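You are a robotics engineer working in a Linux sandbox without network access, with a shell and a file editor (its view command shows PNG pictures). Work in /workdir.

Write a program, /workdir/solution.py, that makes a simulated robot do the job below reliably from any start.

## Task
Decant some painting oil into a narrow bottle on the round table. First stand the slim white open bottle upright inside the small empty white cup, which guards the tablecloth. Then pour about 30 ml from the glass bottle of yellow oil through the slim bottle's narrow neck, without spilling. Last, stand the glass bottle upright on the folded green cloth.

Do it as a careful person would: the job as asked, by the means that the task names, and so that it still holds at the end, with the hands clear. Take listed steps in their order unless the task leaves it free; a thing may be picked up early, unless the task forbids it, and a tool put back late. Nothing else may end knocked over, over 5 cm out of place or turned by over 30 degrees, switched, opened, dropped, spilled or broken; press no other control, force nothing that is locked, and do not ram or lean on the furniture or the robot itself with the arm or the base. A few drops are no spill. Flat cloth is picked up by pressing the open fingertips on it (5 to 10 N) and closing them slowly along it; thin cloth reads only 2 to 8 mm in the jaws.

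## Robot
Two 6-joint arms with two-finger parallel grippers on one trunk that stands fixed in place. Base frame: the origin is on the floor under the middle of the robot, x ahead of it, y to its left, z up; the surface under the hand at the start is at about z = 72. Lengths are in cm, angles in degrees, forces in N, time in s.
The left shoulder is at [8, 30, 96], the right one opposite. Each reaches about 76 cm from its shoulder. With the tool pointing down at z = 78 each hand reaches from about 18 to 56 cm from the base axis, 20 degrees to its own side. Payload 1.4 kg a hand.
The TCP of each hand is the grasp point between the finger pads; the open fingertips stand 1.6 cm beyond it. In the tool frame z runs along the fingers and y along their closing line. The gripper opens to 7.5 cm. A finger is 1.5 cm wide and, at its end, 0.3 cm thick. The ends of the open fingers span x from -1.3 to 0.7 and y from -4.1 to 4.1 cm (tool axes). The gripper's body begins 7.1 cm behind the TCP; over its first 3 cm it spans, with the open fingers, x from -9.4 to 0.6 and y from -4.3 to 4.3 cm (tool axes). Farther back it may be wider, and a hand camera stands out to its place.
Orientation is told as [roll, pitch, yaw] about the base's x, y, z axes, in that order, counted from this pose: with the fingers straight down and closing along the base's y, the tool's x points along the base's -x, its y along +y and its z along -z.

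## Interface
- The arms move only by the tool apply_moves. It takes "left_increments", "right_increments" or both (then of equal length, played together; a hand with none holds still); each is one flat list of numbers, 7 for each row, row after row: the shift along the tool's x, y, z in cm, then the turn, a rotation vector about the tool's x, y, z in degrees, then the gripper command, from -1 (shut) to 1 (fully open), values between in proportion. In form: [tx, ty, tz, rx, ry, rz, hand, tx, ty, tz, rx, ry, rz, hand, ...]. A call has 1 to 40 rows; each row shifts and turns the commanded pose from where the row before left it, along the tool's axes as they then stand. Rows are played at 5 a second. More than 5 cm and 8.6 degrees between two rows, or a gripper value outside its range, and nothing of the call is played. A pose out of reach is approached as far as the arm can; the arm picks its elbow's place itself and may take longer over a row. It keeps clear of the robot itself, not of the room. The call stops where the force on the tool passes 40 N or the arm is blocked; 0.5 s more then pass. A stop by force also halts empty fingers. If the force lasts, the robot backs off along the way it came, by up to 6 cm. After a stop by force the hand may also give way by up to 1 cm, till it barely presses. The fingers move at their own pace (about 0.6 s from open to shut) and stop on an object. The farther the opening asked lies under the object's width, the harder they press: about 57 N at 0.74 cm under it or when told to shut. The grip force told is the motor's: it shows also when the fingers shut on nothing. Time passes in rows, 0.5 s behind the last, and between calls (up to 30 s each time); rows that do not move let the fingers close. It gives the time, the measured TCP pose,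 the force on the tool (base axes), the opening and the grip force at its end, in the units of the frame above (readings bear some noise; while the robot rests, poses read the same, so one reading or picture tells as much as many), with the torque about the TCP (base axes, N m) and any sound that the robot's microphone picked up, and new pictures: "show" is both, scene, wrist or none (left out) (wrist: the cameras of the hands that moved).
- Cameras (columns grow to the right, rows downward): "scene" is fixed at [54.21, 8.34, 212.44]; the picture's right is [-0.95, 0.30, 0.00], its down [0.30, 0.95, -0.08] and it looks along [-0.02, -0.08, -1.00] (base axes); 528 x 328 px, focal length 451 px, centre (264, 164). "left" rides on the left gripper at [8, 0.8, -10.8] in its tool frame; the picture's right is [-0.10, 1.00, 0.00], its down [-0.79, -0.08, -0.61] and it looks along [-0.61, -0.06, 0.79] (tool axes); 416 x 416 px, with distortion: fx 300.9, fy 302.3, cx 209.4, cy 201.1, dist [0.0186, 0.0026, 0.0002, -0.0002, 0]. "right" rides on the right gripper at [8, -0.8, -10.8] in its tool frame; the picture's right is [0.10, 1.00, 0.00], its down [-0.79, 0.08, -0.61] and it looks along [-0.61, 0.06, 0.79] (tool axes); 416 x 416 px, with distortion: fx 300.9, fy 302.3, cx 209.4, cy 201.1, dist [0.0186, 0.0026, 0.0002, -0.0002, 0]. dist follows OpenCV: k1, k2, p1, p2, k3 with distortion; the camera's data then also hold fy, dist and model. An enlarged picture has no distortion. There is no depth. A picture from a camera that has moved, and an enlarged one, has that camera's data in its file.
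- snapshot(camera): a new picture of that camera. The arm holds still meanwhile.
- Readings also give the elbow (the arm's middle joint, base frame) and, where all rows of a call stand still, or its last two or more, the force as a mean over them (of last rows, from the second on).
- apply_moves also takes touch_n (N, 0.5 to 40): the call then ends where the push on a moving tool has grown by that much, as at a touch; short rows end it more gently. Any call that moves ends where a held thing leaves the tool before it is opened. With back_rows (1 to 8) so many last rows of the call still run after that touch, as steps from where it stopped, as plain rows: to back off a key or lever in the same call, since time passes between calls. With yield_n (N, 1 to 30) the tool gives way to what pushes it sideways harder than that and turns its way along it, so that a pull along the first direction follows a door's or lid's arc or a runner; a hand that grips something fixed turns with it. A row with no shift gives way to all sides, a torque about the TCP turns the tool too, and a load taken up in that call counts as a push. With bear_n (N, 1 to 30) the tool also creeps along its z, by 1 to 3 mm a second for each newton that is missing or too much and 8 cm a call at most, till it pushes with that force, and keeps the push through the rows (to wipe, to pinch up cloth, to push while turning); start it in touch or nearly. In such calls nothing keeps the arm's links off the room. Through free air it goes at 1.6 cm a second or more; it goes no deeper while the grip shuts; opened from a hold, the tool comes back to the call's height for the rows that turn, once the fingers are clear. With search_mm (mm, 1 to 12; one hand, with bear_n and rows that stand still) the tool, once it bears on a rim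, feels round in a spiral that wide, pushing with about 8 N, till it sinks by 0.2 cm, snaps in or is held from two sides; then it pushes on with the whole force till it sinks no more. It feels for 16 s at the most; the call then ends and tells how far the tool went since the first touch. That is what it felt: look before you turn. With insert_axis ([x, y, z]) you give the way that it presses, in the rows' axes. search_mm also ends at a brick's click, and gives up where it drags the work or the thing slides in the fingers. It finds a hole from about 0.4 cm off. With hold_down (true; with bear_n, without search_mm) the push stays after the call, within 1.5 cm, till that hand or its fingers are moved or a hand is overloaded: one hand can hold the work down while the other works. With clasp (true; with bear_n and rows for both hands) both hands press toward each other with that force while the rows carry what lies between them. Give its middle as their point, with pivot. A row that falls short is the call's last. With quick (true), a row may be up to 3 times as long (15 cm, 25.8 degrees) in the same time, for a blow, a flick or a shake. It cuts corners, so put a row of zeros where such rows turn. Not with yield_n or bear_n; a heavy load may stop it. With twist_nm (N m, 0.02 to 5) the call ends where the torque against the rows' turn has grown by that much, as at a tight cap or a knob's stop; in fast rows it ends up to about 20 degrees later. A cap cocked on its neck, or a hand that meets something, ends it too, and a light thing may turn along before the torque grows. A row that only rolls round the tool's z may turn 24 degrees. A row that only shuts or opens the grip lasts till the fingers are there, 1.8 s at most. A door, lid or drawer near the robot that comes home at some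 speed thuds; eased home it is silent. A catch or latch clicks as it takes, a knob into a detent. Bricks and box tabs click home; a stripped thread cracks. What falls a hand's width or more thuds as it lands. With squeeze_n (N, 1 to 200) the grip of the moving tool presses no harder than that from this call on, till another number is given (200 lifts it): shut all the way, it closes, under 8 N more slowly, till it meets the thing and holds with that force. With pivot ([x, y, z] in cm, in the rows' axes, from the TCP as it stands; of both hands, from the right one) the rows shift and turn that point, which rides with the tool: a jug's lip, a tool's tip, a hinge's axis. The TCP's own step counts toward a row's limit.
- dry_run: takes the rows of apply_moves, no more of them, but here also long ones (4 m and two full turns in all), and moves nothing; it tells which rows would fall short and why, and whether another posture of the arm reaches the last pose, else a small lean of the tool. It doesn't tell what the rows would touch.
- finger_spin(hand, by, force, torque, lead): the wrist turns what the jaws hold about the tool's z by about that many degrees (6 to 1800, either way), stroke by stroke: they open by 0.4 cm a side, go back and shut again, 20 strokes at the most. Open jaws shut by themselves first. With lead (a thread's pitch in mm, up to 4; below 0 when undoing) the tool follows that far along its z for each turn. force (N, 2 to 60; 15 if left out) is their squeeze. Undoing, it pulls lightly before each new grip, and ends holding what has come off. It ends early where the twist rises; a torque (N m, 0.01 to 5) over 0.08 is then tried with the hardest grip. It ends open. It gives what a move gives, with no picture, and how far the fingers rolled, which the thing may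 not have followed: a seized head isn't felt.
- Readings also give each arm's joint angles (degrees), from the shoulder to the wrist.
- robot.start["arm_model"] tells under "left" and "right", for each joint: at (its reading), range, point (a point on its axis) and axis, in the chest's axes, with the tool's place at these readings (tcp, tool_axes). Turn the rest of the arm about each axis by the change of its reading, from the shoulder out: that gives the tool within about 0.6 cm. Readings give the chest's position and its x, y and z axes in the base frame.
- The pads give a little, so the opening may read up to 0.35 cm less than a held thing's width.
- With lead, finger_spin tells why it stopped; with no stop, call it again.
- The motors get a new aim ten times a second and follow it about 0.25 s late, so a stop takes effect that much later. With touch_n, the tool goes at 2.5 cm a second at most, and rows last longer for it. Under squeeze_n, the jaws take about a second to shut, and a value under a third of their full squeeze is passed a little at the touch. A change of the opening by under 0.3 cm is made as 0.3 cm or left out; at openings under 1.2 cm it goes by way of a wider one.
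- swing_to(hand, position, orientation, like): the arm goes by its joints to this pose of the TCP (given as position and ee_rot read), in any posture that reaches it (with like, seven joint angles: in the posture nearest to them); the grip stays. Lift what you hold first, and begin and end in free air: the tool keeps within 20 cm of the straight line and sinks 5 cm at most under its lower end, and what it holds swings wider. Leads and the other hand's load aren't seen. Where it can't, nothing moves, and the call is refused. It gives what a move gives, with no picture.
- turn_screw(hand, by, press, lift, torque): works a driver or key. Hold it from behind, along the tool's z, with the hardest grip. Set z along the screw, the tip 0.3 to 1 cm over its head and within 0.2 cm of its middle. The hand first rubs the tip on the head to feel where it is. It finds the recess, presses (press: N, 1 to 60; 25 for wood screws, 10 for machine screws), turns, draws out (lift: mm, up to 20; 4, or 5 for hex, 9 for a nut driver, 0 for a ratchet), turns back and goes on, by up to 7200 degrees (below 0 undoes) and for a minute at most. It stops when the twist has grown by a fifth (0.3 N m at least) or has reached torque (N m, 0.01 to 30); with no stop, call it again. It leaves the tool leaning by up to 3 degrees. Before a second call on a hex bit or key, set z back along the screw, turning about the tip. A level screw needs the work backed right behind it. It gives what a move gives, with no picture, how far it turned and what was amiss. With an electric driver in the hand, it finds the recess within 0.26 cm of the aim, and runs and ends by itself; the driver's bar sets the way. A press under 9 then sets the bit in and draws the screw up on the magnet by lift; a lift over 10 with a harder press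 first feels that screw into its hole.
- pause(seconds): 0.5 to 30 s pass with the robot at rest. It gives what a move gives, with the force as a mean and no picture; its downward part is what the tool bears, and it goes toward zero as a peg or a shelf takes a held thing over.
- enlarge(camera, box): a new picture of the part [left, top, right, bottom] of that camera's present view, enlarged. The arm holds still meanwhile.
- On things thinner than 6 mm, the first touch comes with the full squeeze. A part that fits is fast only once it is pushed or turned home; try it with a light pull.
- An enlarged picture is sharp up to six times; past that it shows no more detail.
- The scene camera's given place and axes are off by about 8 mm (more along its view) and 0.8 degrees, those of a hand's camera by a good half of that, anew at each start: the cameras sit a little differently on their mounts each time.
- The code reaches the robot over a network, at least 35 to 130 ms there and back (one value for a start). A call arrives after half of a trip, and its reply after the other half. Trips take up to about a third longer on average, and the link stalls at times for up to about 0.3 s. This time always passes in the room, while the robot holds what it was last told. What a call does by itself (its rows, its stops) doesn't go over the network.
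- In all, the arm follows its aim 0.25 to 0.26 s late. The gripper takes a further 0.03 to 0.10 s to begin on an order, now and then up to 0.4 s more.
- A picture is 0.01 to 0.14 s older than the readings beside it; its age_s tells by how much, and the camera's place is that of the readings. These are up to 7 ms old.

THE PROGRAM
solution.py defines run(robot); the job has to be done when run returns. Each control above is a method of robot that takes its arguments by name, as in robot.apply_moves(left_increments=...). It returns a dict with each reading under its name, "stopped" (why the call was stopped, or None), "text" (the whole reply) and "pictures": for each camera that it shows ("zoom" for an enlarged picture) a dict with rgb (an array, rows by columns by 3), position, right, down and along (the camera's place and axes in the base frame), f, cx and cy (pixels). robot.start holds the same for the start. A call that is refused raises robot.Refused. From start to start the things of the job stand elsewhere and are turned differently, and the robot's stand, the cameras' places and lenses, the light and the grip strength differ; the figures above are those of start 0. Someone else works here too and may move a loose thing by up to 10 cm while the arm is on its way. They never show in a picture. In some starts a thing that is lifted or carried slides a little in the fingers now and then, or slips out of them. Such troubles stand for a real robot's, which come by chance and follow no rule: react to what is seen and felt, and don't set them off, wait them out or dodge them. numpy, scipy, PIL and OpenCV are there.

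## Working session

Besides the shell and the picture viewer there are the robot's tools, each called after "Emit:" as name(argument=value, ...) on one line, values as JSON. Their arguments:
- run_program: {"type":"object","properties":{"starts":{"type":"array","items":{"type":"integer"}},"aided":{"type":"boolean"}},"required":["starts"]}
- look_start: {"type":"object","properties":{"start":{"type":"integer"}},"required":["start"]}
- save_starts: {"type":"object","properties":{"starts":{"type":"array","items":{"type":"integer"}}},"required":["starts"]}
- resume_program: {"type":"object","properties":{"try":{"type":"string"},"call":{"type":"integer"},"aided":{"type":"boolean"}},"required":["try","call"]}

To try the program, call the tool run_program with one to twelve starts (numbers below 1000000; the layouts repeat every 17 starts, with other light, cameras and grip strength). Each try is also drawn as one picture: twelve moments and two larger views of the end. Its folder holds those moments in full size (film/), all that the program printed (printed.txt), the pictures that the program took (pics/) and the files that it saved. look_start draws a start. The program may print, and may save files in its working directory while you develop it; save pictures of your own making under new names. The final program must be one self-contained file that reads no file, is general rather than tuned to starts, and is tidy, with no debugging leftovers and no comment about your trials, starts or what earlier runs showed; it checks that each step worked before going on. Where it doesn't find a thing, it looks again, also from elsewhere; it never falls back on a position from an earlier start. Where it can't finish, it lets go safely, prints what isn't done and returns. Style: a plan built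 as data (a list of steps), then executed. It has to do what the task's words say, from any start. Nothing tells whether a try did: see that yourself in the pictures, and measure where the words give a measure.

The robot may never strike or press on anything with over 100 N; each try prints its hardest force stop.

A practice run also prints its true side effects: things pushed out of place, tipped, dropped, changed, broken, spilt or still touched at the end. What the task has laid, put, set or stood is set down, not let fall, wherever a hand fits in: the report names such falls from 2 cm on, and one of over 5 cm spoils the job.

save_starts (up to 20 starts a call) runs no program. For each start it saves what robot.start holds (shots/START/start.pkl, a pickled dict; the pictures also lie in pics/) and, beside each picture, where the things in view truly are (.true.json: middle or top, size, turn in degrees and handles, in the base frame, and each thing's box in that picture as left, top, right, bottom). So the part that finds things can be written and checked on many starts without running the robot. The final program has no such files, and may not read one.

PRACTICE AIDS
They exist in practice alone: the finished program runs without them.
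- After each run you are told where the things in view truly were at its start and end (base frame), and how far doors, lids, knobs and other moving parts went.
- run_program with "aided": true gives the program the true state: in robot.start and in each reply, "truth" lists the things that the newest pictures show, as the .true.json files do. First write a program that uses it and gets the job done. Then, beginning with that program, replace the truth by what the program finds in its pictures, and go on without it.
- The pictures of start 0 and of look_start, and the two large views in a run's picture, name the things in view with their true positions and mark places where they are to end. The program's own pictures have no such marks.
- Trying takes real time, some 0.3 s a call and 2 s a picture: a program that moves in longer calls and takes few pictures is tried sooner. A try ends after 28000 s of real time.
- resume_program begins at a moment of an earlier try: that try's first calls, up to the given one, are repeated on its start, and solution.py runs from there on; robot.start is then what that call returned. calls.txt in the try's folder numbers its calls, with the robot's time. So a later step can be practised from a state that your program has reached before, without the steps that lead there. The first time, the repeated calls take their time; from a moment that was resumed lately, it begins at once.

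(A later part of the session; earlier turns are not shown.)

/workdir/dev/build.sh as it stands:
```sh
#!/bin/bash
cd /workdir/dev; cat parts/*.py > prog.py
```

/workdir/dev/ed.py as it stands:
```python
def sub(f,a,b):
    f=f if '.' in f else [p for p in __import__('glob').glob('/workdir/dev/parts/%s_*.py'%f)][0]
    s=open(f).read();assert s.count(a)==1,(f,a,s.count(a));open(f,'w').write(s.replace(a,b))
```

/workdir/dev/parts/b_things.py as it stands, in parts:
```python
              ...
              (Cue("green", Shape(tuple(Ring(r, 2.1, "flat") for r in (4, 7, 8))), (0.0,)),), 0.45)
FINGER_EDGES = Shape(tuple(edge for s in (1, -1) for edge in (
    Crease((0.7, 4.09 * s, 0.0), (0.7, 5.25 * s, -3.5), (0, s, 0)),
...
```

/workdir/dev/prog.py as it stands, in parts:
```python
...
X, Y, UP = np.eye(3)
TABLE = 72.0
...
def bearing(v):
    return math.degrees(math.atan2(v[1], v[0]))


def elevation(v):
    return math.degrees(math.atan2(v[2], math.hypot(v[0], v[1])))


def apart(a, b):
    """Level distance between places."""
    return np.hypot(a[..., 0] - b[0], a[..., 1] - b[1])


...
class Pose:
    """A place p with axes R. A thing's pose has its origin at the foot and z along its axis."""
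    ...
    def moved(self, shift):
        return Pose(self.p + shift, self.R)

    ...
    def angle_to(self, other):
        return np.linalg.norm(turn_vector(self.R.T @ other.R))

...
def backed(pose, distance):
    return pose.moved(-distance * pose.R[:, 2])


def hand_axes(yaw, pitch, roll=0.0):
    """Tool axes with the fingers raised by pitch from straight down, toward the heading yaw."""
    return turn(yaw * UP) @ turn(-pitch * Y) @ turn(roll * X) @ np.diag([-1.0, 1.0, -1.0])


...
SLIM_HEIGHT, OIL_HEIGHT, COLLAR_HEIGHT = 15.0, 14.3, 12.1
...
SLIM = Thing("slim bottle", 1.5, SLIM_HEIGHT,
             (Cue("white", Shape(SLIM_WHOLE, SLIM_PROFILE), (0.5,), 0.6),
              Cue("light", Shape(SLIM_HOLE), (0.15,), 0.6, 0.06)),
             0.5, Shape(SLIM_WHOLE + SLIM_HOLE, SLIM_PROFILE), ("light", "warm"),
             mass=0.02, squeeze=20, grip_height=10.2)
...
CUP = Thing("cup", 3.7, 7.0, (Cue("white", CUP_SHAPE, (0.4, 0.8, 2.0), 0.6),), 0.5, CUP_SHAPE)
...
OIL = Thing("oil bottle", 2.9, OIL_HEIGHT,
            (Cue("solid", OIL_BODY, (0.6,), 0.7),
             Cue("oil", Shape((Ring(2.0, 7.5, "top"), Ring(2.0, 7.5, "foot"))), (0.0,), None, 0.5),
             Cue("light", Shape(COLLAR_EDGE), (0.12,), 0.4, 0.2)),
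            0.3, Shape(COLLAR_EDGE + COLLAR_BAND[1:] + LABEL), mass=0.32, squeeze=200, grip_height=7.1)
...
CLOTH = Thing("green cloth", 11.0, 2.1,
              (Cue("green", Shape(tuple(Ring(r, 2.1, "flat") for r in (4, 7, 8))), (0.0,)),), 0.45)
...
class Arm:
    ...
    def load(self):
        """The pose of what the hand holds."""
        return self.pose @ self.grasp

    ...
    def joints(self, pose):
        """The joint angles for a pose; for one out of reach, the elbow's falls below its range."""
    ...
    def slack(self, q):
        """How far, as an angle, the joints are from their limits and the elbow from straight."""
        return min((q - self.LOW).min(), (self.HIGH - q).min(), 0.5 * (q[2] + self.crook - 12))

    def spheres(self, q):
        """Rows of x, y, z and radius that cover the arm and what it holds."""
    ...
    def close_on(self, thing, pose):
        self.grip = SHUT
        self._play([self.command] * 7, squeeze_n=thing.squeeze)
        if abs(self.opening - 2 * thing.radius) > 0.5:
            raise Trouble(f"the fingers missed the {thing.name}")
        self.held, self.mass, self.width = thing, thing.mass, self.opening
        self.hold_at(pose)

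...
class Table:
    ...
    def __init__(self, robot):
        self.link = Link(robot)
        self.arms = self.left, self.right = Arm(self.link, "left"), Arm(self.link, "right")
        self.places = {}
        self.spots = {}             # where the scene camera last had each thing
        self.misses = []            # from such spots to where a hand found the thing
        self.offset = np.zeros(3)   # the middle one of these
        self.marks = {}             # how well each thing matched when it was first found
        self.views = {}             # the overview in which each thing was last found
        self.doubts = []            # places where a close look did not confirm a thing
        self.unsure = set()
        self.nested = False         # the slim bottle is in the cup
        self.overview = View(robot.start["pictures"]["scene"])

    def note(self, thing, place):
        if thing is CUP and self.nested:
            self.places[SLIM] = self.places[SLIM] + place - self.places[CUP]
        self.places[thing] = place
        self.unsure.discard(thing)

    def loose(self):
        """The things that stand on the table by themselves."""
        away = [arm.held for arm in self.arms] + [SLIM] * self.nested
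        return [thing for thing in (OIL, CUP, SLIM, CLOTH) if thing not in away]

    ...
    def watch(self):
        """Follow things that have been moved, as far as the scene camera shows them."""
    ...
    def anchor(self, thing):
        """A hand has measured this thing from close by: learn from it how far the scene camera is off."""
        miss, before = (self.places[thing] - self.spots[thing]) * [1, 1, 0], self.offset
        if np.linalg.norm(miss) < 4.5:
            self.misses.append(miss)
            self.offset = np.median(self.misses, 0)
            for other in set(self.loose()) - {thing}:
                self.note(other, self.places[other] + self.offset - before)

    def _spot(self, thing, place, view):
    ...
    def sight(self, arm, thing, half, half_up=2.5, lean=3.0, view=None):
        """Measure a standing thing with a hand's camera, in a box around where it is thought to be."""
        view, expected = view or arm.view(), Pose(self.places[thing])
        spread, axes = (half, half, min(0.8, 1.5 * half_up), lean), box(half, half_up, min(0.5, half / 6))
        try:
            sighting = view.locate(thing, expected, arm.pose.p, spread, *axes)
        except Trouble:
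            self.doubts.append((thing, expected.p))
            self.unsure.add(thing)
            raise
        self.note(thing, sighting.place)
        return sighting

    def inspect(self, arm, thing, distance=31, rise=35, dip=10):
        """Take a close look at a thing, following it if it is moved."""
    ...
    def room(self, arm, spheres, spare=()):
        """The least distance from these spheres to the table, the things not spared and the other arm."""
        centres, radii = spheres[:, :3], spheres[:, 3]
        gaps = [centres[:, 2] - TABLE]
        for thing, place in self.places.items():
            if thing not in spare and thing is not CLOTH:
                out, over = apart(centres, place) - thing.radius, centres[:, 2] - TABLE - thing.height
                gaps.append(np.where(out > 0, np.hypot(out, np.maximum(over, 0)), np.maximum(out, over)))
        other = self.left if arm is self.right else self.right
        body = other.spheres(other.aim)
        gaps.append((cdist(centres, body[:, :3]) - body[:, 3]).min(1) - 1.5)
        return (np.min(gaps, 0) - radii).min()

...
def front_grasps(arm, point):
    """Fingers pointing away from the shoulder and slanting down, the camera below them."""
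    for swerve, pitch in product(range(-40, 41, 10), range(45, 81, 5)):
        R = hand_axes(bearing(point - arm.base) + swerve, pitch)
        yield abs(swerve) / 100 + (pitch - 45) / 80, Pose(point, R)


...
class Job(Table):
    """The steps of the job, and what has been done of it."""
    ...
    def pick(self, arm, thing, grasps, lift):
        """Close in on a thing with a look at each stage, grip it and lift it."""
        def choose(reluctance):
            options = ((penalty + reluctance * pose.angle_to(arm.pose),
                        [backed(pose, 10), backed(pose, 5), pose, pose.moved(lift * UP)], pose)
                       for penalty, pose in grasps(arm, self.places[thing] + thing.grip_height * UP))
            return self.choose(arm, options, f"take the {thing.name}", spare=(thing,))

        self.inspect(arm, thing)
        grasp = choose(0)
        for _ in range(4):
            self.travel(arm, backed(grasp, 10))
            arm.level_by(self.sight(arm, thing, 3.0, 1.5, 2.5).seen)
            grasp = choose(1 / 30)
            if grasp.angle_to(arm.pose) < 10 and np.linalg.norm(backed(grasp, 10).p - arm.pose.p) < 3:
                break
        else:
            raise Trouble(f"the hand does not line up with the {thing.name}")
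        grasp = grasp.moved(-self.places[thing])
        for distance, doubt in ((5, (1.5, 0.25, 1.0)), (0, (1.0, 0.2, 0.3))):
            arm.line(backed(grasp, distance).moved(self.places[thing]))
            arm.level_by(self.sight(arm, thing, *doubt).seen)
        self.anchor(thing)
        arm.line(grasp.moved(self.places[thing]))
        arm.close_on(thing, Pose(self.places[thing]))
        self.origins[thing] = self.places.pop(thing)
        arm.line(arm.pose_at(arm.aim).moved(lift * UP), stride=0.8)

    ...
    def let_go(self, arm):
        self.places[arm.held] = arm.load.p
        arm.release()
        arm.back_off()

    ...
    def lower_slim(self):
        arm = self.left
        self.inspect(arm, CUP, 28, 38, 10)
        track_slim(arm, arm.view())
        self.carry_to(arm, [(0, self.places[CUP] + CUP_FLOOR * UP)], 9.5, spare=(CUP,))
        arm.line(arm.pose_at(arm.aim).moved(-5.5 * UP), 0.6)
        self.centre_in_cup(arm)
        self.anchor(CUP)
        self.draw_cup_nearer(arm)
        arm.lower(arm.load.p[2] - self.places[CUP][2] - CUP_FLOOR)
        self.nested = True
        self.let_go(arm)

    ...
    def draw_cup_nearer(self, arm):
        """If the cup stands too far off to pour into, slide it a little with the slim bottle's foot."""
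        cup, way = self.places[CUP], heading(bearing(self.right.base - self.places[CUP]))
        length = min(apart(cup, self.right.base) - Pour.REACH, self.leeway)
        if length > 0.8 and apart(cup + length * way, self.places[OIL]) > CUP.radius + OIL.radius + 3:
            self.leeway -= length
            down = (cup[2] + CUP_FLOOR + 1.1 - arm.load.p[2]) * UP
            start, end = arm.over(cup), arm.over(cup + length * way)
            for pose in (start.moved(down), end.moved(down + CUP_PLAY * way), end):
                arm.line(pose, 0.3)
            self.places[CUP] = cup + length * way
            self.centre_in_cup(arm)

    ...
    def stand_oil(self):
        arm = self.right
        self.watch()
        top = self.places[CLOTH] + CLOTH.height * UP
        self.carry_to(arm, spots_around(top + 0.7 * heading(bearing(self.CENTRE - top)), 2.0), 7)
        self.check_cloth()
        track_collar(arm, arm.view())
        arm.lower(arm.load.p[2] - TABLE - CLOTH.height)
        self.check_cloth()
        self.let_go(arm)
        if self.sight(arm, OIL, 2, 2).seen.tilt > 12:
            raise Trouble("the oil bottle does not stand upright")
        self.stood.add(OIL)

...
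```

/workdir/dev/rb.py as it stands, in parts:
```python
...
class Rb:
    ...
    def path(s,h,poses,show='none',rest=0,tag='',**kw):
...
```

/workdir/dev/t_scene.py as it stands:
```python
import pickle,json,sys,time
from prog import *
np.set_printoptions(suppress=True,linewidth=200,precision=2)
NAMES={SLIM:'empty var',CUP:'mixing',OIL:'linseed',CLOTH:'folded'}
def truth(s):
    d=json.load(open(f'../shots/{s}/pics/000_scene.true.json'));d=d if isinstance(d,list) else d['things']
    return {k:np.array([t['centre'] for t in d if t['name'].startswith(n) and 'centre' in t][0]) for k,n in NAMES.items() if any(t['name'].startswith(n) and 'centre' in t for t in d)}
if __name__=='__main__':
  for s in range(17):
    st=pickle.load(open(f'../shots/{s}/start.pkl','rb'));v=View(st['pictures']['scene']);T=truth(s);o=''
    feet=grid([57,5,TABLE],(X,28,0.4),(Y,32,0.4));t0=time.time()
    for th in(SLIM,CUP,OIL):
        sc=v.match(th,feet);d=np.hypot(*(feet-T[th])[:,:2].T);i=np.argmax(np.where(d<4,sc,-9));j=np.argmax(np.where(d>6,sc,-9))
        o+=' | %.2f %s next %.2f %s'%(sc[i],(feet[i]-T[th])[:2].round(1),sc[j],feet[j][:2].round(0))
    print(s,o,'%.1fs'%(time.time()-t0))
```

View /workdir/dev/m.png

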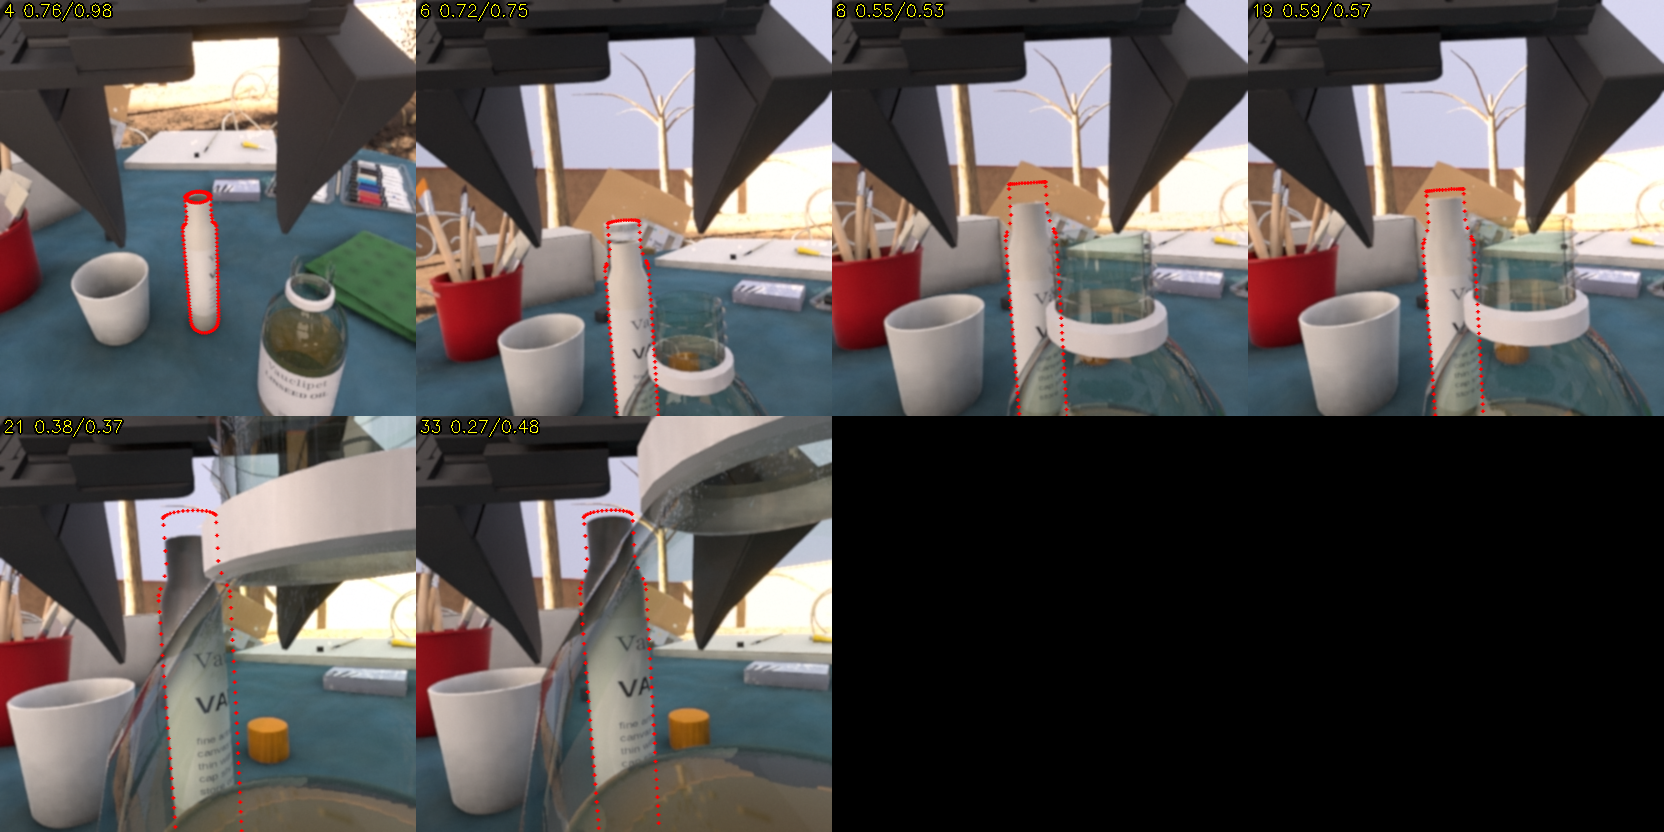

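```bash
cd /workdir/dev; cat > /tmp/e.py <<'EOF'
from ed import sub
sub('e','''    def choose(self, arm, options''','''    def hidden(self, arm, eye, target, width, subject):
        """How far anything but the subject reaches into a line of sight of this half width."""
        line = [(*(target + share * (eye - target)), width) for share in np.linspace(0.3, 0.8, 5)]
        return max(0.0, -self.room(arm, np.array(line), subject))

    def choose(self, arm, options''')
sub('e','''                line = np.array([(*(target + d * way), 4.0) for d in range(9, 24, 3)])
                hidden = max(0.0, -self.room(arm, line, subject))
''','''                hidden = self.hidden(arm, target + 28 * way, target, 4.0, subject)
''')
sub('g','''        def choose(reluctance):
            options = ((penalty + reluctance * pose.angle_to(arm.pose),
                        [backed(pose, 10), backed(pose, 5), pose, pose.moved(lift * UP)], pose)
                       for penalty, pose in grasps(arm, self.places[thing] + thing.grip_height * UP))
            return self.choose(arm, options, f"take the {thing.name}", spare=(thing,))

        self.inspect(arm, thing)
        grasp = choose(0)
''','''        def options(reluctance):
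            for penalty, pose in grasps(arm, self.places[thing] + thing.grip_height * UP):
                penalty += reluctance * pose.angle_to(arm.pose)
                penalty += 0.4 * sum(pose.angle_to(other) < 15 for other in failed)
                penalty += self.hidden(arm, backed(pose, 2) @ arm.lens, pose.p, 3.0, (thing,)) / 2
                yield penalty, [backed(pose, 10), backed(pose, 5), pose, pose.moved(lift * UP)], pose

        def choose(reluctance):
            return self.choose(arm, options(reluctance), f"take the {thing.name}", spare=(thing,))

        self.inspect(arm, thing)
        failed = list(self.attempts[thing])
        grasp = choose(0)
        self.attempts[thing].append(grasp)
''')
sub('g','''        arm.close_on(thing, Pose(self.places[thing]))
''','''        arm.close_on(thing, Pose(self.places[thing]))
        self.attempts[thing].clear()
''')
sub('g','''        self.upset = self.clear = False
''','''        self.attempts = {SLIM: [], OIL: []}     # grasps that came to nothing
        self.upset = self.clear = False
''')
EOF
PYTHONPATH=. python /tmp/e.py; ./build.sh; cat > t_grasp.py <<'EOF'
import pickle,sys,time
from prog import *
from t_scene import truth
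np.set_printoptions(suppress=True,linewidth=200,precision=0)
def parked(a): return a.joints(Pose(a.base*[0,1.1,0]+[31,0,TABLE+27],hand_axes(0,0)))
class Got(Exception): pass
for s in range(17):
    class R: start=pickle.load(open(f'../shots/{s}/start.pkl','rb'))
    T=truth(s);print('%2d'%s,end=' ')
    for th,side,gr,lift in((SLIM,0,front_grasps,11),(OIL,1,side_grasps,7)):
      for mode in('old','new','again'):
        J=Job(R);a=J.arms[side];J.places={t:np.array([*T[t][:2],TABLE]) for t in(CUP,CLOTH,OIL,SLIM)}
        if th is OIL: J.places[SLIM]=J.places[CUP].copy()
        for b in J.arms: b.aim=parked(b)
        H=J.hidden
        if mode=='old': J.hidden=lambda *a:0
        if mode=='again': J.attempts[th].append(g)
        J.inspect=lambda *a:0
        def tr(arm,pose): raise Got(pose)
        J.travel=tr;t0=time.time()
        try: J.pick(a,th,gr,lift)
        except Got as e:
            g=backed(e.args[0],-10)
            print('y%4.0f p%3.0f s%3.0f r%.1f h%.1f |'%(bearing(g.R[:,2]),90+elevation(g.R[:,2]),min(a.slack(a.joints(backed(g,d))) for d in(0,10)),min(J.room(a,a.spheres(a.joints(backed(g,d))),(th,)) for d in(0,5,10)),H(a,backed(g,2)@a.lens,g.p,3,(th,))),end='')
        except Trouble: print('   none                  |',end='')
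      print('|',end='')
    print('%.2f'%(time.time()-t0))
EOF
python t_grasp.py
```

```text
 0 y -11 p 50 s 20 r5.4 h0.0 |y -11 p 50 s 20 r5.4 h0.0 |y -11 p 65 s 30 r4.3 h0.0 ||y 108 p 48 s 12 r3.2 h0.0 |y 108 p 48 s 12 r3.2 h0.0 |y 108 p 48 s 12 r3.2 h0.0 ||0.27
 1 y  -6 p 45 s 32 r3.8 h0.0 |y  -6 p 45 s 32 r3.8 h0.0 |y  -6 p 60 s 40 r4.0 h0.0 ||y 100 p 48 s 12 r3.3 h0.0 |y 100 p 48 s 12 r3.3 h0.0 |y 116 p 48 s 18 r3.3 h0.0 ||0.29
 2 y -17 p 50 s 23 r5.6 h0.0 |y -17 p 50 s 23 r5.6 h0.0 |y -37 p 50 s 21 r5.1 h0.0 ||y  92 p 48 s 15 r3.3 h0.0 |y  92 p 48 s 15 r3.3 h0.0 |y 108 p 48 s 15 r3.3 h0.0 ||0.30
 3 y -16 p 60 s 18 r4.5 h0.0 |y -16 p 60 s 18 r4.5 h0.0 |y -36 p 65 s 19 r5.1 h0.0 ||y  80 p 48 s  1 r3.3 h0.0 |y  80 p 48 s  1 r3.3 h0.0 |y  80 p 48 s  1 r3.3 h0.0 ||0.29
 4 y -15 p 65 s 18 r5.1 h0.0 |y -15 p 65 s 18 r5.1 h0.0 |y -35 p 70 s 18 r3.8 h0.0 ||y  90 p 48 s 25 r3.3 h0.0 |y  90 p 48 s 25 r3.3 h0.0 |y 106 p 48 s 12 r3.3 h0.0 ||0.27
 5 y -12 p 55 s 23 r4.0 h0.0 |y -12 p 55 s 23 r4.0 h0.0 |y -12 p 70 s 31 r3.8 h0.0 ||y  84 p 48 s  7 r3.3 h0.0 |y  84 p 48 s  7 r3.3 h0.0 |y  84 p 48 s  7 r3.3 h0.0 ||0.28
 6 y -16 p 50 s 20 r5.1 h0.0 |y -16 p 50 s 20 r5.1 h0.0 |y -16 p 70 s 32 r3.8 h0.0 ||y 104 p 48 s 14 r1.8 h0.0 |y 104 p 48 s 14 r1.8 h0.0 |y 104 p 48 s 14 r1.8 h0.0 ||0.36
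 7 y -14 p 60 s 20 r4.4 h0.0 |y -14 p 60 s 20 r4.4 h0.0 |y -34 p 60 s 17 r3.6 h0.0 ||y 104 p 48 s 15 r3.3 h0.0 |y 104 p 48 s 15 r3.3 h0.0 |y 104 p 48 s 15 r3.3 h0.0 ||0.28
 8 y -49 p 65 s 17 r4.0 h0.0 |y -49 p 65 s 17 r4.0 h0.0 |y -49 p 65 s 17 r4.0 h0.0 ||y 100 p 48 s 15 r3.1 h0.0 |y 100 p 48 s 15 r3.1 h0.0 |y 100 p 48 s 15 r3.1 h0.0 ||0.25
 9 y -27 p 50 s 34 r3.0 h0.0 |y -27 p 50 s 34 r3.0 h0.0 |y -47 p 45 s 29 r2.9 h0.0 ||y  88 p 48 s 11 r3.3 h0.0 |y  88 p 48 s 11 r3.3 h0.0 |y  88 p 48 s 11 r3.3 h0.0 ||0.32
10 y -22 p 50 s 22 r5.3 h0.0 |y -22 p 50 s 22 r5.3 h0.0 |y -42 p 50 s 20 r4.2 h0.0 ||y 102 p 48 s 12 r3.3 h0.0 |y 102 p 48 s 12 r3.3 h0.0 |y 102 p 48 s 12 r3.3 h0.0 ||0.29
11 y -28 p 65 s 20 r4.4 h0.0 |y -28 p 65 s 20 r4.4 h0.0 |y -48 p 70 s 17 r3.8 h0.0 ||y  90 p 48 s 13 r3.3 h0.0 |y  90 p 48 s 13 r3.3 h0.0 |y 106 p 48 s 14 r3.3 h0.0 ||0.29
12 y -68 p 75 s 26 r2.1 h0.2 |y -68 p 70 s 30 r2.0 h0.0 |y -68 p 45 s 34 r1.5 h0.0 ||y 102 p 48 s 12 r3.3 h0.0 |y 102 p 48 s 12 r3.3 h0.0 |y 118 p 48 s 12 r3.3 h0.0 ||0.27
13 y -54 p 60 s 19 r1.2 h0.0 |y -54 p 60 s 19 r1.2 h0.0 |y -64 p 75 s 22 r1.5 h0.0 ||y  86 p 48 s  5 r2.4 h0.0 |y  86 p 48 s  5 r2.4 h0.0 |y  86 p 48 s  5 r2.4 h0.0 ||0.31
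14 y -29 p 55 s 17 r3.4 h0.0 |y -29 p 55 s 17 r3.4 h0.0 |y -39 p 70 s 25 r3.8 h0.0 ||y  96 p 48 s 13 r3.3 h0.0 |y  96 p 48 s 13 r3.3 h0.0 |y  96 p 48 s 13 r3.3 h0.0 ||0.26
15 y -14 p 45 s 21 r3.0 h0.0 |y -14 p 45 s 21 r3.0 h0.0 |y -14 p 60 s 32 r3.2 h0.0 ||y  98 p 48 s 13 r3.3 h0.0 |y  98 p 48 s 13 r3.3 h0.0 |y  98 p 48 s 13 r3.3 h0.0 ||0.30
16 y -14 p 45 s 25 r1.7 h0.1 |y -14 p 45 s 25 r1.7 h0.1 |y -14 p 45 s 25 r1.7 h0.1 ||y 102 p 48 s 13 r3.3 h0.0 |y 102 p 48 s 13 r3.3 h0.0 |y 102 p 48 s 13 r3.3 h0.0 ||0.28
```

```bash
cd /workdir/dev; cat > /tmp/s.py <<'EOF'
import pickle,sys,time
sys.path.insert(0,'.')
from prog import *
from t_scene import truth
np.set_printoptions(suppress=True,linewidth=200,precision=0)
s=int(sys.argv[1])
class R: start=pickle.load(open(f'../shots/{s}/start.pkl','rb'))
T=truth(s);J=Job(R);a=J.left;J.places={t:np.array([*T[t][:2],TABLE]) for t in(CUP,CLOTH,OIL,SLIM)};print(J.places.values())
o=''
for i,(p,g) in enumerate(front_grasps(a,J.places[SLIM]+10.2*UP)):
    P=[backed(g,10),backed(g,5),g,g.moved(11*UP)]
    if i%8==0: o+='\n%4.0f'%bearing(g.R[:,2])
    o+=' | s%3.0f r%4.1f h%.1f'%(min(a.slack(a.joints(x)) for x in P),min(J.room(a,a.spheres(a.joints(x)),(SLIM,)) for x in P),J.hidden(a,backed(g,2)@a.lens,g.p,3,(SLIM,)))
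print(o)
EOF
python /tmp/s.py 16; python /tmp/s.py 13; python /tmp/s.py 12
```

```text
dict_values([array([64., 14., 72.]), array([ 55., -17.,  72.]), array([49.,  4., 72.]), array([60.,  6., 72.])])

 -64 | s  8 r 1.5 h0.0 | s 14 r 1.6 h0.0 | s 19 r 1.6 h0.0 | s 23 r 1.6 h0.0 | s 26 r 1.6 h0.0 | s 29 r 1.7 h0.0 | s 30 r 1.7 h0.0 | s 27 r 1.3 h0.0
 -54 | s 14 r 1.0 h0.0 | s 19 r 0.9 h0.0 | s 23 r 0.8 h0.0 | s 27 r 0.8 h0.0 | s 30 r 0.9 h0.0 | s 33 r 0.9 h0.0 | s 35 r 0.9 h0.0 | s 28 r 0.9 h0.0
 -44 | s 17 r 0.7 h0.0 | s 22 r 0.4 h0.0 | s 26 r 0.2 h0.0 | s 30 r 0.1 h0.0 | s 33 r 0.0 h0.0 | s 36 r-0.0 h0.0 | s 32 r-0.1 h0.0 | s 19 r-0.1 h0.0
 -34 | s 19 r 0.8 h0.0 | s 24 r 0.4 h0.0 | s 28 r 0.1 h0.0 | s 31 r-0.3 h0.0 | s 34 r-0.9 h0.0 | s 37 r-1.2 h0.0 | s 27 r-1.1 h0.0 | s 14 r-1.0 h0.0
 -24 | s 19 r 1.3 h0.0 | s 24 r 0.8 h0.0 | s 28 r 0.3 h0.0 | s 32 r-0.4 h0.0 | s 35 r-1.1 h0.0 | s 38 r-1.8 h0.0 | s 25 r-2.6 h0.0 | s 12 r-2.8 h0.0
 -14 | s 19 r 1.7 h0.1 | s 24 r 1.0 h0.1 | s 28 r 0.3 h0.1 | s 31 r-0.4 h0.1 | s 34 r-1.1 h0.1 | s 37 r-1.8 h0.1 | s 27 r-2.6 h0.1 | s 14 r-3.4 h0.1
  -4 | s 17 r 0.5 h1.9 | s 22 r-0.1 h1.9 | s 26 r-0.1 h1.9 | s 30 r-0.2 h1.9 | s 33 r-1.0 h1.9 | s 36 r-1.7 h1.9 | s 32 r-2.2 h1.8 | s 19 r-2.8 h1.9
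   6 | s 14 r-0.8 h3.7 | s 19 r-0.7 h3.7 | s 23 r-1.6 h3.7 | s 27 r-1.7 h3.7 | s 30 r-1.6 h3.7 | s 33 r-1.8 h3.8 | s 35 r-2.3 h3.8 | s 28 r-2.7 h3.8
  16 | s  8 r-1.1 h4.6 | s 14 r-0.9 h5.2 | s 19 r-1.6 h5.1 | s 23 r-2.2 h5.1 | s 26 r-2.0 h5.2 | s 29 r-2.0 h5.4 | s 30 r-2.8 h5.7 | s 27 r-2.7 h5.8
dict_values([array([52.,  3., 72.]), array([ 47., -22.,  72.]), array([60., -4., 72.]), array([65.,  4., 72.])])

 -64 | s-23 r 4.3 h0.0 | s-23 r 1.3 h0.0 | s-23 r 1.5 h0.0 | s  5 r 1.5 h0.0 | s 12 r 1.5 h0.0 | s 17 r 1.5 h0.0 | s 20 r 1.5 h0.0 | s 23 r 1.3 h0.0
 -54 | s-23 r 0.6 h0.0 | s-23 r 0.8 h0.0 | s  7 r 1.0 h0.0 | s 13 r 1.2 h0.0 | s 18 r 1.3 h0.0 | s 22 r 1.3 h0.0 | s 25 r 1.3 h0.0 | s 27 r 1.3 h0.0
 -44 | s-23 r 0.3 h0.0 | s  3 r 0.4 h0.0 | s 12 r 0.6 h0.0 | s 18 r 0.7 h0.0 | s 22 r 0.8 h0.0 | s 25 r 0.9 h0.0 | s 28 r 0.9 h0.0 | s 28 r 1.0 h0.0
 -34 | s-23 r 0.2 h0.0 | s  7 r 0.3 h0.0 | s 15 r 0.3 h0.0 | s 20 r 0.3 h0.0 | s 24 r 0.4 h0.0 | s 27 r 0.4 h0.0 | s 30 r 0.5 h0.0 | s 23 r 0.6 h0.0
 -24 | s-23 r-0.6 h0.0 | s  8 r-0.5 h0.0 | s 15 r-0.4 h0.0 | s 20 r-0.3 h0.0 | s 24 r-0.2 h0.0 | s 28 r-0.1 h0.0 | s 30 r-0.1 h0.0 | s 22 r-0.1 h0.0
 -14 | s-23 r-1.1 h0.0 | s  7 r-1.1 h0.0 | s 15 r-1.1 h0.0 | s 20 r-1.1 h0.0 | s 24 r-1.1 h0.6 | s 27 r-1.0 h1.2 | s 30 r-1.2 h1.3 | s 23 r-1.4 h1.2
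  -4 | s-23 r-1.1 h0.0 | s  3 r-1.3 h0.0 | s 12 r-1.7 h0.0 | s 18 r-1.9 h0.2 | s 22 r-1.9 h1.2 | s 25 r-3.2 h2.2 | s 28 r-3.4 h3.2 | s 28 r-3.7 h3.0
   6 | s-23 r-1.0 h0.0 | s-23 r-1.3 h0.0 | s  7 r-1.7 h0.0 | s 13 r-2.1 h0.2 | s 18 r-2.5 h1.2 | s 22 r-3.2 h2.2 | s 25 r-4.5 h3.2 | s 27 r-5.0 h4.2
  16 | s-23 r 0.1 h0.0 | s-23 r-1.3 h0.0 | s-23 r-1.7 h0.0 | s  5 r-2.1 h0.2 | s 12 r-2.5 h1.2 | s 17 r-2.8 h2.2 | s 20 r-3.0 h3.2 | s 23 r-3.2 h4.1
dict_values([array([55., 13., 72.]), array([ 49., -16.,  72.]), array([42.,  1., 72.]), array([51.,  6., 72.])])

 -68 | s 28 r 1.5 h0.0 | s 31 r 1.5 h0.0 | s 34 r 1.6 h0.0 | s 37 r 1.7 h0.0 | s 34 r 1.8 h0.0 | s 30 r 2.0 h0.0 | s 26 r 2.1 h0.2 | s 23 r 1.3 h0.5
 -58 | s 31 r 1.1 h0.0 | s 34 r 1.2 h0.0 | s 37 r 1.3 h0.0 | s 40 r 1.4 h0.0 | s 43 r 1.4 h0.0 | s 38 r 1.4 h0.0 | s 31 r 1.4 h0.0 | s 17 r 1.3 h0.0
 -48 | s 33 r 0.5 h0.0 | s 36 r 0.5 h0.0 | s 39 r 0.5 h0.0 | s 40 r 0.5 h0.0 | s 35 r 0.6 h0.0 | s 30 r 0.6 h0.0 | s 22 r 0.7 h0.0 | s  6 r 0.7 h0.0
 -38 | s 34 r-0.0 h0.0 | s 38 r-0.2 h0.0 | s 41 r-0.3 h0.0 | s 35 r-0.2 h0.0 | s 30 r-0.2 h0.0 | s 25 r-0.1 h0.0 | s 15 r-0.1 h0.0 | s -1 r-0.2 h0.0
 -28 | s 35 r-0.3 h0.0 | s 38 r-0.6 h0.0 | s 40 r-0.8 h0.0 | s 34 r-1.0 h0.0 | s 28 r-1.0 h0.0 | s 24 r-1.1 h0.0 | s 13 r-1.1 h0.0 | s -3 r-1.2 h0.0
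 -18 | s 34 r-0.1 h0.0 | s 38 r-0.5 h0.0 | s 41 r-0.9 h0.0 | s 35 r-1.2 h0.0 | s 30 r-1.4 h0.0 | s 25 r-1.8 h0.0 | s 15 r-1.7 h0.0 | s -1 r-1.8 h0.0
  -8 | s 33 r 0.5 h0.0 | s 36 r-0.0 h0.0 | s 39 r-0.4 h0.0 | s 40 r-0.7 h0.0 | s 35 r-1.1 h0.0 | s 30 r-1.8 h0.0 | s 22 r-2.6 h0.0 | s  6 r-3.4 h0.0
   2 | s 31 r 1.1 h0.8 | s 34 r 0.5 h0.8 | s 37 r-0.2 h0.8 | s 40 r-0.9 h0.8 | s 43 r-1.5 h0.8 | s 38 r-1.9 h0.8 | s 31 r-2.6 h0.8 | s 17 r-3.4 h0.8
  12 | s 28 r 0.6 h2.5 | s 31 r-0.1 h2.5 | s 34 r-0.0 h2.5 | s 37 r-0.7 h2.5 | s 34 r-1.4 h2.5 | s 30 r-1.8 h2.5 | s 26 r-2.2 h2.5 | s 23 r-2.4 h2.4
```

```bash
cd /workdir/dev; cat > /tmp/e.py <<'EOF'
from ed import sub
sub('b','''FINGER_EDGES = ''','''CYLINDERS = {SLIM: ((1.5, SLIM_HEIGHT),), CUP: ((3.7, 7.0),), OIL: ((2.9, 10.8), (1.5, OIL_HEIGHT)), CLOTH: ()}
FINGER_EDGES = ''')
sub('e','''            if thing not in spare and thing is not CLOTH:
                out, over = apart(centres, place) - thing.radius, centres[:, 2] - TABLE - thing.height
''','''            for radius, height in () if thing in spare else CYLINDERS[thing]:
                out, over = apart(centres, place) - radius, centres[:, 2] - TABLE - height
''')
sub('e','''        self.misses = []            # from such spots to where a hand found the thing
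        self.offset = np.zeros(3)   # the middle one of these
''','''        self.misses = {}            # from such a spot to where a hand found the thing
        self.offset = np.zeros(3)   # the one of these that the places go by
''')
sub('e','''        miss, before = (self.places[thing] - self.spots[thing]) * [1, 1, 0], self.offset
        if np.linalg.norm(miss) < 4.5:
            self.misses.append(miss)
            self.offset = np.median(self.misses, 0)
            for other in set(self.loose()) - {thing}:
                self.note(other, self.places[other] + self.offset - before)
''','''        miss = (self.places[thing] - self.spots[thing]) * [1, 1, 0]
        if np.linalg.norm(miss) < 4.5:
            self.misses[thing] = miss
            self.go_by(miss, thing)

    def go_by(self, offset, measured=None):
        for thing in set(self.loose()) - {measured}:
            self.note(thing, self.places[thing] + offset - self.offset)
        self.offset = offset

    def shifted(self, thing, place):
        """A hand has brought a thing to a new place."""
        self.places[thing], self.spots[thing] = place, place - self.offset
''')
sub('e','''        self.note(thing, sighting.place)
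        return sighting
''','''        self.note(thing, sighting.place)
        self.anchor(thing)
        return sighting
''')
sub('g','''        self.anchor(thing)
        arm.line(grasp''','''        arm.line(grasp''')
sub('g','''        self.anchor(CUP)
''','')
sub('g','''            self.places[CUP] = cup + length * way
''','''            self.shifted(CUP, cup + length * way)
''')
sub('g','''        self.places[arm.held] = arm.load.p
''','''        self.shifted(arm.held, arm.load.p)
''')
sub('g','''        arm = self.right
        self.watch()
''','''        arm = self.right
        self.go_by(np.median([*self.misses.values()] or [self.offset], 0))
        self.watch()
''')
EOF
PYTHONPATH=. python /tmp/e.py; ./build.sh; python t_grasp.py | cut -c1-90;  python /tmp/s.py 16
```

```text
 0 y -11 p 50 s 20 r5.4 h0.0 |y -11 p 50 s 20 r5.4 h0.0 |y -11 p 65 s 30 r4.3 h0.0 ||y 108
 1 y  -6 p 45 s 32 r3.8 h0.0 |y  -6 p 45 s 32 r3.8 h0.0 |y  -6 p 60 s 40 r4.0 h0.0 ||y 100
 2 y -17 p 50 s 23 r5.6 h0.0 |y -17 p 50 s 23 r5.6 h0.0 |y -37 p 50 s 21 r5.1 h0.0 ||y  92
 3 y -16 p 60 s 18 r4.5 h0.0 |y -16 p 60 s 18 r4.5 h0.0 |y -36 p 65 s 19 r5.1 h0.0 ||y  80
 4 y -15 p 65 s 18 r5.1 h0.0 |y -15 p 65 s 18 r5.1 h0.0 |y -35 p 70 s 18 r3.8 h0.0 ||y  90
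 5 y -12 p 55 s 23 r4.0 h0.0 |y -12 p 55 s 23 r4.0 h0.0 |y -12 p 70 s 31 r3.8 h0.0 ||y  84
 6 y -16 p 50 s 20 r5.1 h0.0 |y -16 p 50 s 20 r5.1 h0.0 |y -16 p 70 s 32 r3.8 h0.0 ||y 104
 7 y -14 p 60 s 20 r4.4 h0.0 |y -14 p 60 s 20 r4.4 h0.0 |y -34 p 60 s 17 r3.6 h0.0 ||y 104
 8 y -49 p 65 s 17 r4.0 h0.0 |y -49 p 65 s 17 r4.0 h0.0 |y -49 p 65 s 17 r4.0 h0.0 ||y 100
 9 y -27 p 45 s 31 r3.2 h0.0 |y -27 p 45 s 31 r3.2 h0.0 |y -47 p 45 s 29 r2.9 h0.0 ||y  88
10 y -22 p 50 s 22 r5.3 h0.0 |y -22 p 50 s 22 r5.3 h0.0 |y -42 p 50 s 20 r4.2 h0.0 ||y 102
11 y -28 p 65 s 20 r4.4 h0.0 |y -28 p 65 s 20 r4.4 h0.0 |y -48 p 70 s 17 r3.8 h0.0 ||y  90
12 y -58 p 45 s 37 r2.0 h0.0 |y -58 p 45 s 37 r2.0 h0.0 |y  -8 p 45 s 39 r1.7 h0.0 ||y 102
13 y -24 p 55 s 21 r0.8 h0.0 |y -24 p 55 s 21 r0.8 h0.0 |y -54 p 60 s 19 r1.3 h0.0 ||y  86
14 y -29 p 55 s 17 r3.4 h0.0 |y -29 p 55 s 17 r3.4 h0.0 |y -39 p 70 s 25 r3.8 h0.0 ||y  96
15 y -14 p 45 s 21 r3.0 h0.0 |y -14 p 45 s 21 r3.0 h0.0 |y -14 p 60 s 32 r3.2 h0.0 ||y  98
16 y -24 p 45 s 26 r2.1 h0.0 |y -24 p 45 s 26 r2.1 h0.0 |y -64 p 50 s 22 r2.7 h0.0 ||y 102
dict_values([array([64., 14., 72.]), array([ 55., -17.,  72.]), array([49.,  4., 72.]), array([60.,  6., 72.])])

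 -64 | s  8 r 2.8 h0.0 | s 14 r 2.7 h0.0 | s 19 r 2.5 h0.0 | s 23 r 2.4 h0.0 | s 26 r 2.2 h0.0 | s 29 r 2.1 h0.0 | s 30 r 2.0 h0.0 | s 27 r 1.3 h0.0
 -54 | s 14 r 2.3 h0.0 | s 19 r 2.3 h0.0 | s 23 r 2.1 h0.0 | s 27 r 1.9 h0.0 | s 30 r 1.7 h0.0 | s 33 r 1.4 h0.0 | s 35 r 1.3 h0.0 | s 28 r 1.1 h0.0
 -44 | s 17 r 2.0 h0.0 | s 22 r 1.8 h0.0 | s 26 r 1.6 h0.0 | s 30 r 1.5 h0.0 | s 33 r 1.4 h0.0 | s 36 r 1.1 h0.0 | s 32 r 0.7 h0.0 | s 19 r 0.3 h0.0
 -34 | s 19 r 2.2 h0.0 | s 24 r 1.6 h0.0 | s 28 r 1.0 h0.0 | s 31 r 0.6 h0.0 | s 34 r 0.3 h0.0 | s 37 r 0.2 h0.0 | s 27 r 0.3 h0.0 | s 14 r-0.1 h0.0
 -24 | s 19 r 2.1 h0.0 | s 24 r 1.3 h0.0 | s 28 r 0.6 h0.0 | s 32 r-0.1 h0.0 | s 35 r-0.8 h0.0 | s 38 r-1.3 h0.0 | s 25 r-1.3 h0.0 | s 12 r-1.4 h0.0
 -14 | s 19 r 2.2 h0.0 | s 24 r 1.6 h0.0 | s 28 r 0.8 h0.1 | s 31 r-0.1 h0.1 | s 34 r-0.9 h0.1 | s 37 r-1.6 h0.1 | s 27 r-2.2 h0.1 | s 14 r-2.8 h0.1
  -4 | s 17 r 1.0 h1.0 | s 22 r 0.6 h1.7 | s 26 r 0.6 h1.9 | s 30 r 0.6 h1.9 | s 33 r-0.2 h1.9 | s 36 r-1.0 h1.9 | s 32 r-1.6 h1.8 | s 19 r-1.9 h1.9
   6 | s 14 r 0.0 h2.3 | s 19 r-0.6 h2.3 | s 23 r-0.7 h3.2 | s 27 r-0.7 h3.7 | s 30 r-0.9 h3.7 | s 33 r-1.6 h3.8 | s 35 r-1.7 h3.8 | s 28 r-2.1 h3.8
  16 | s  8 r-0.1 h4.0 | s 14 r-0.9 h3.8 | s 19 r-1.0 h3.7 | s 23 r-1.0 h4.2 | s 26 r-1.2 h5.2 | s 29 r-1.6 h5.4 | s 30 r-2.0 h5.7 | s 27 r-2.5 h5.8
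```

```bash
cd /workdir; ls dev dev/parts; wc -l dev/parts/*.py; ls runs | tail -10
```

```text
dev:
__pycache__
brief.py
build.sh
draw.py
e1.py
e2.py
e3.py
e4.py
e5.py
e6.py
e7.py
e8.py
ed.py
fr.py
grid.py
gset.py
gz.py
harness.py
kin.py
m.png
m1.png
mont.py
multi.py
ov0.png
ov1.png
ov2.png
overview.py
parts
parts_v1
prog.py
prog_v1.py
rb.py
rect.py
replay.py
scan.py
show.py
sim.py
stub.py
t_arm.py
t_band.py
t_cloth.py
t_clut.py
t_col.py
t_col2.py
t_col3.py
t_crop.py
t_fing.py
t_g2.py
t_g3.py
t_g4.py
t_g5.py
t_g6.py
t_g7.py
t_g8.py
t_gauge.py
t_grasp.py
t_harness.py
t_left.py
t_level.py
t_mount.py
t_pour.py
t_put.py
t_reach.py
t_replay.py
t_scene.py
t_stance.py
t_strip.py
t_z.py
t_zlim.py
vol.py
zoom.py

dev/parts:
a_geometry.py
b_things.py
c_vision.py
d_arm.py
e_table.py
f_pour.py
g_job.py
  117 dev/parts/a_geometry.py
  168 dev/parts/b_things.py
  158 dev/parts/c_vision.py
  249 dev/parts/d_arm.py
  239 dev/parts/e_table.py
  204 dev/parts/f_pour.py
  293 dev/parts/g_job.py
 1428 total
032_start120
032_start121
033_start120
034_start1
034_start112
034_start120
034_start137
035_start112
035_start128
035_start135
```

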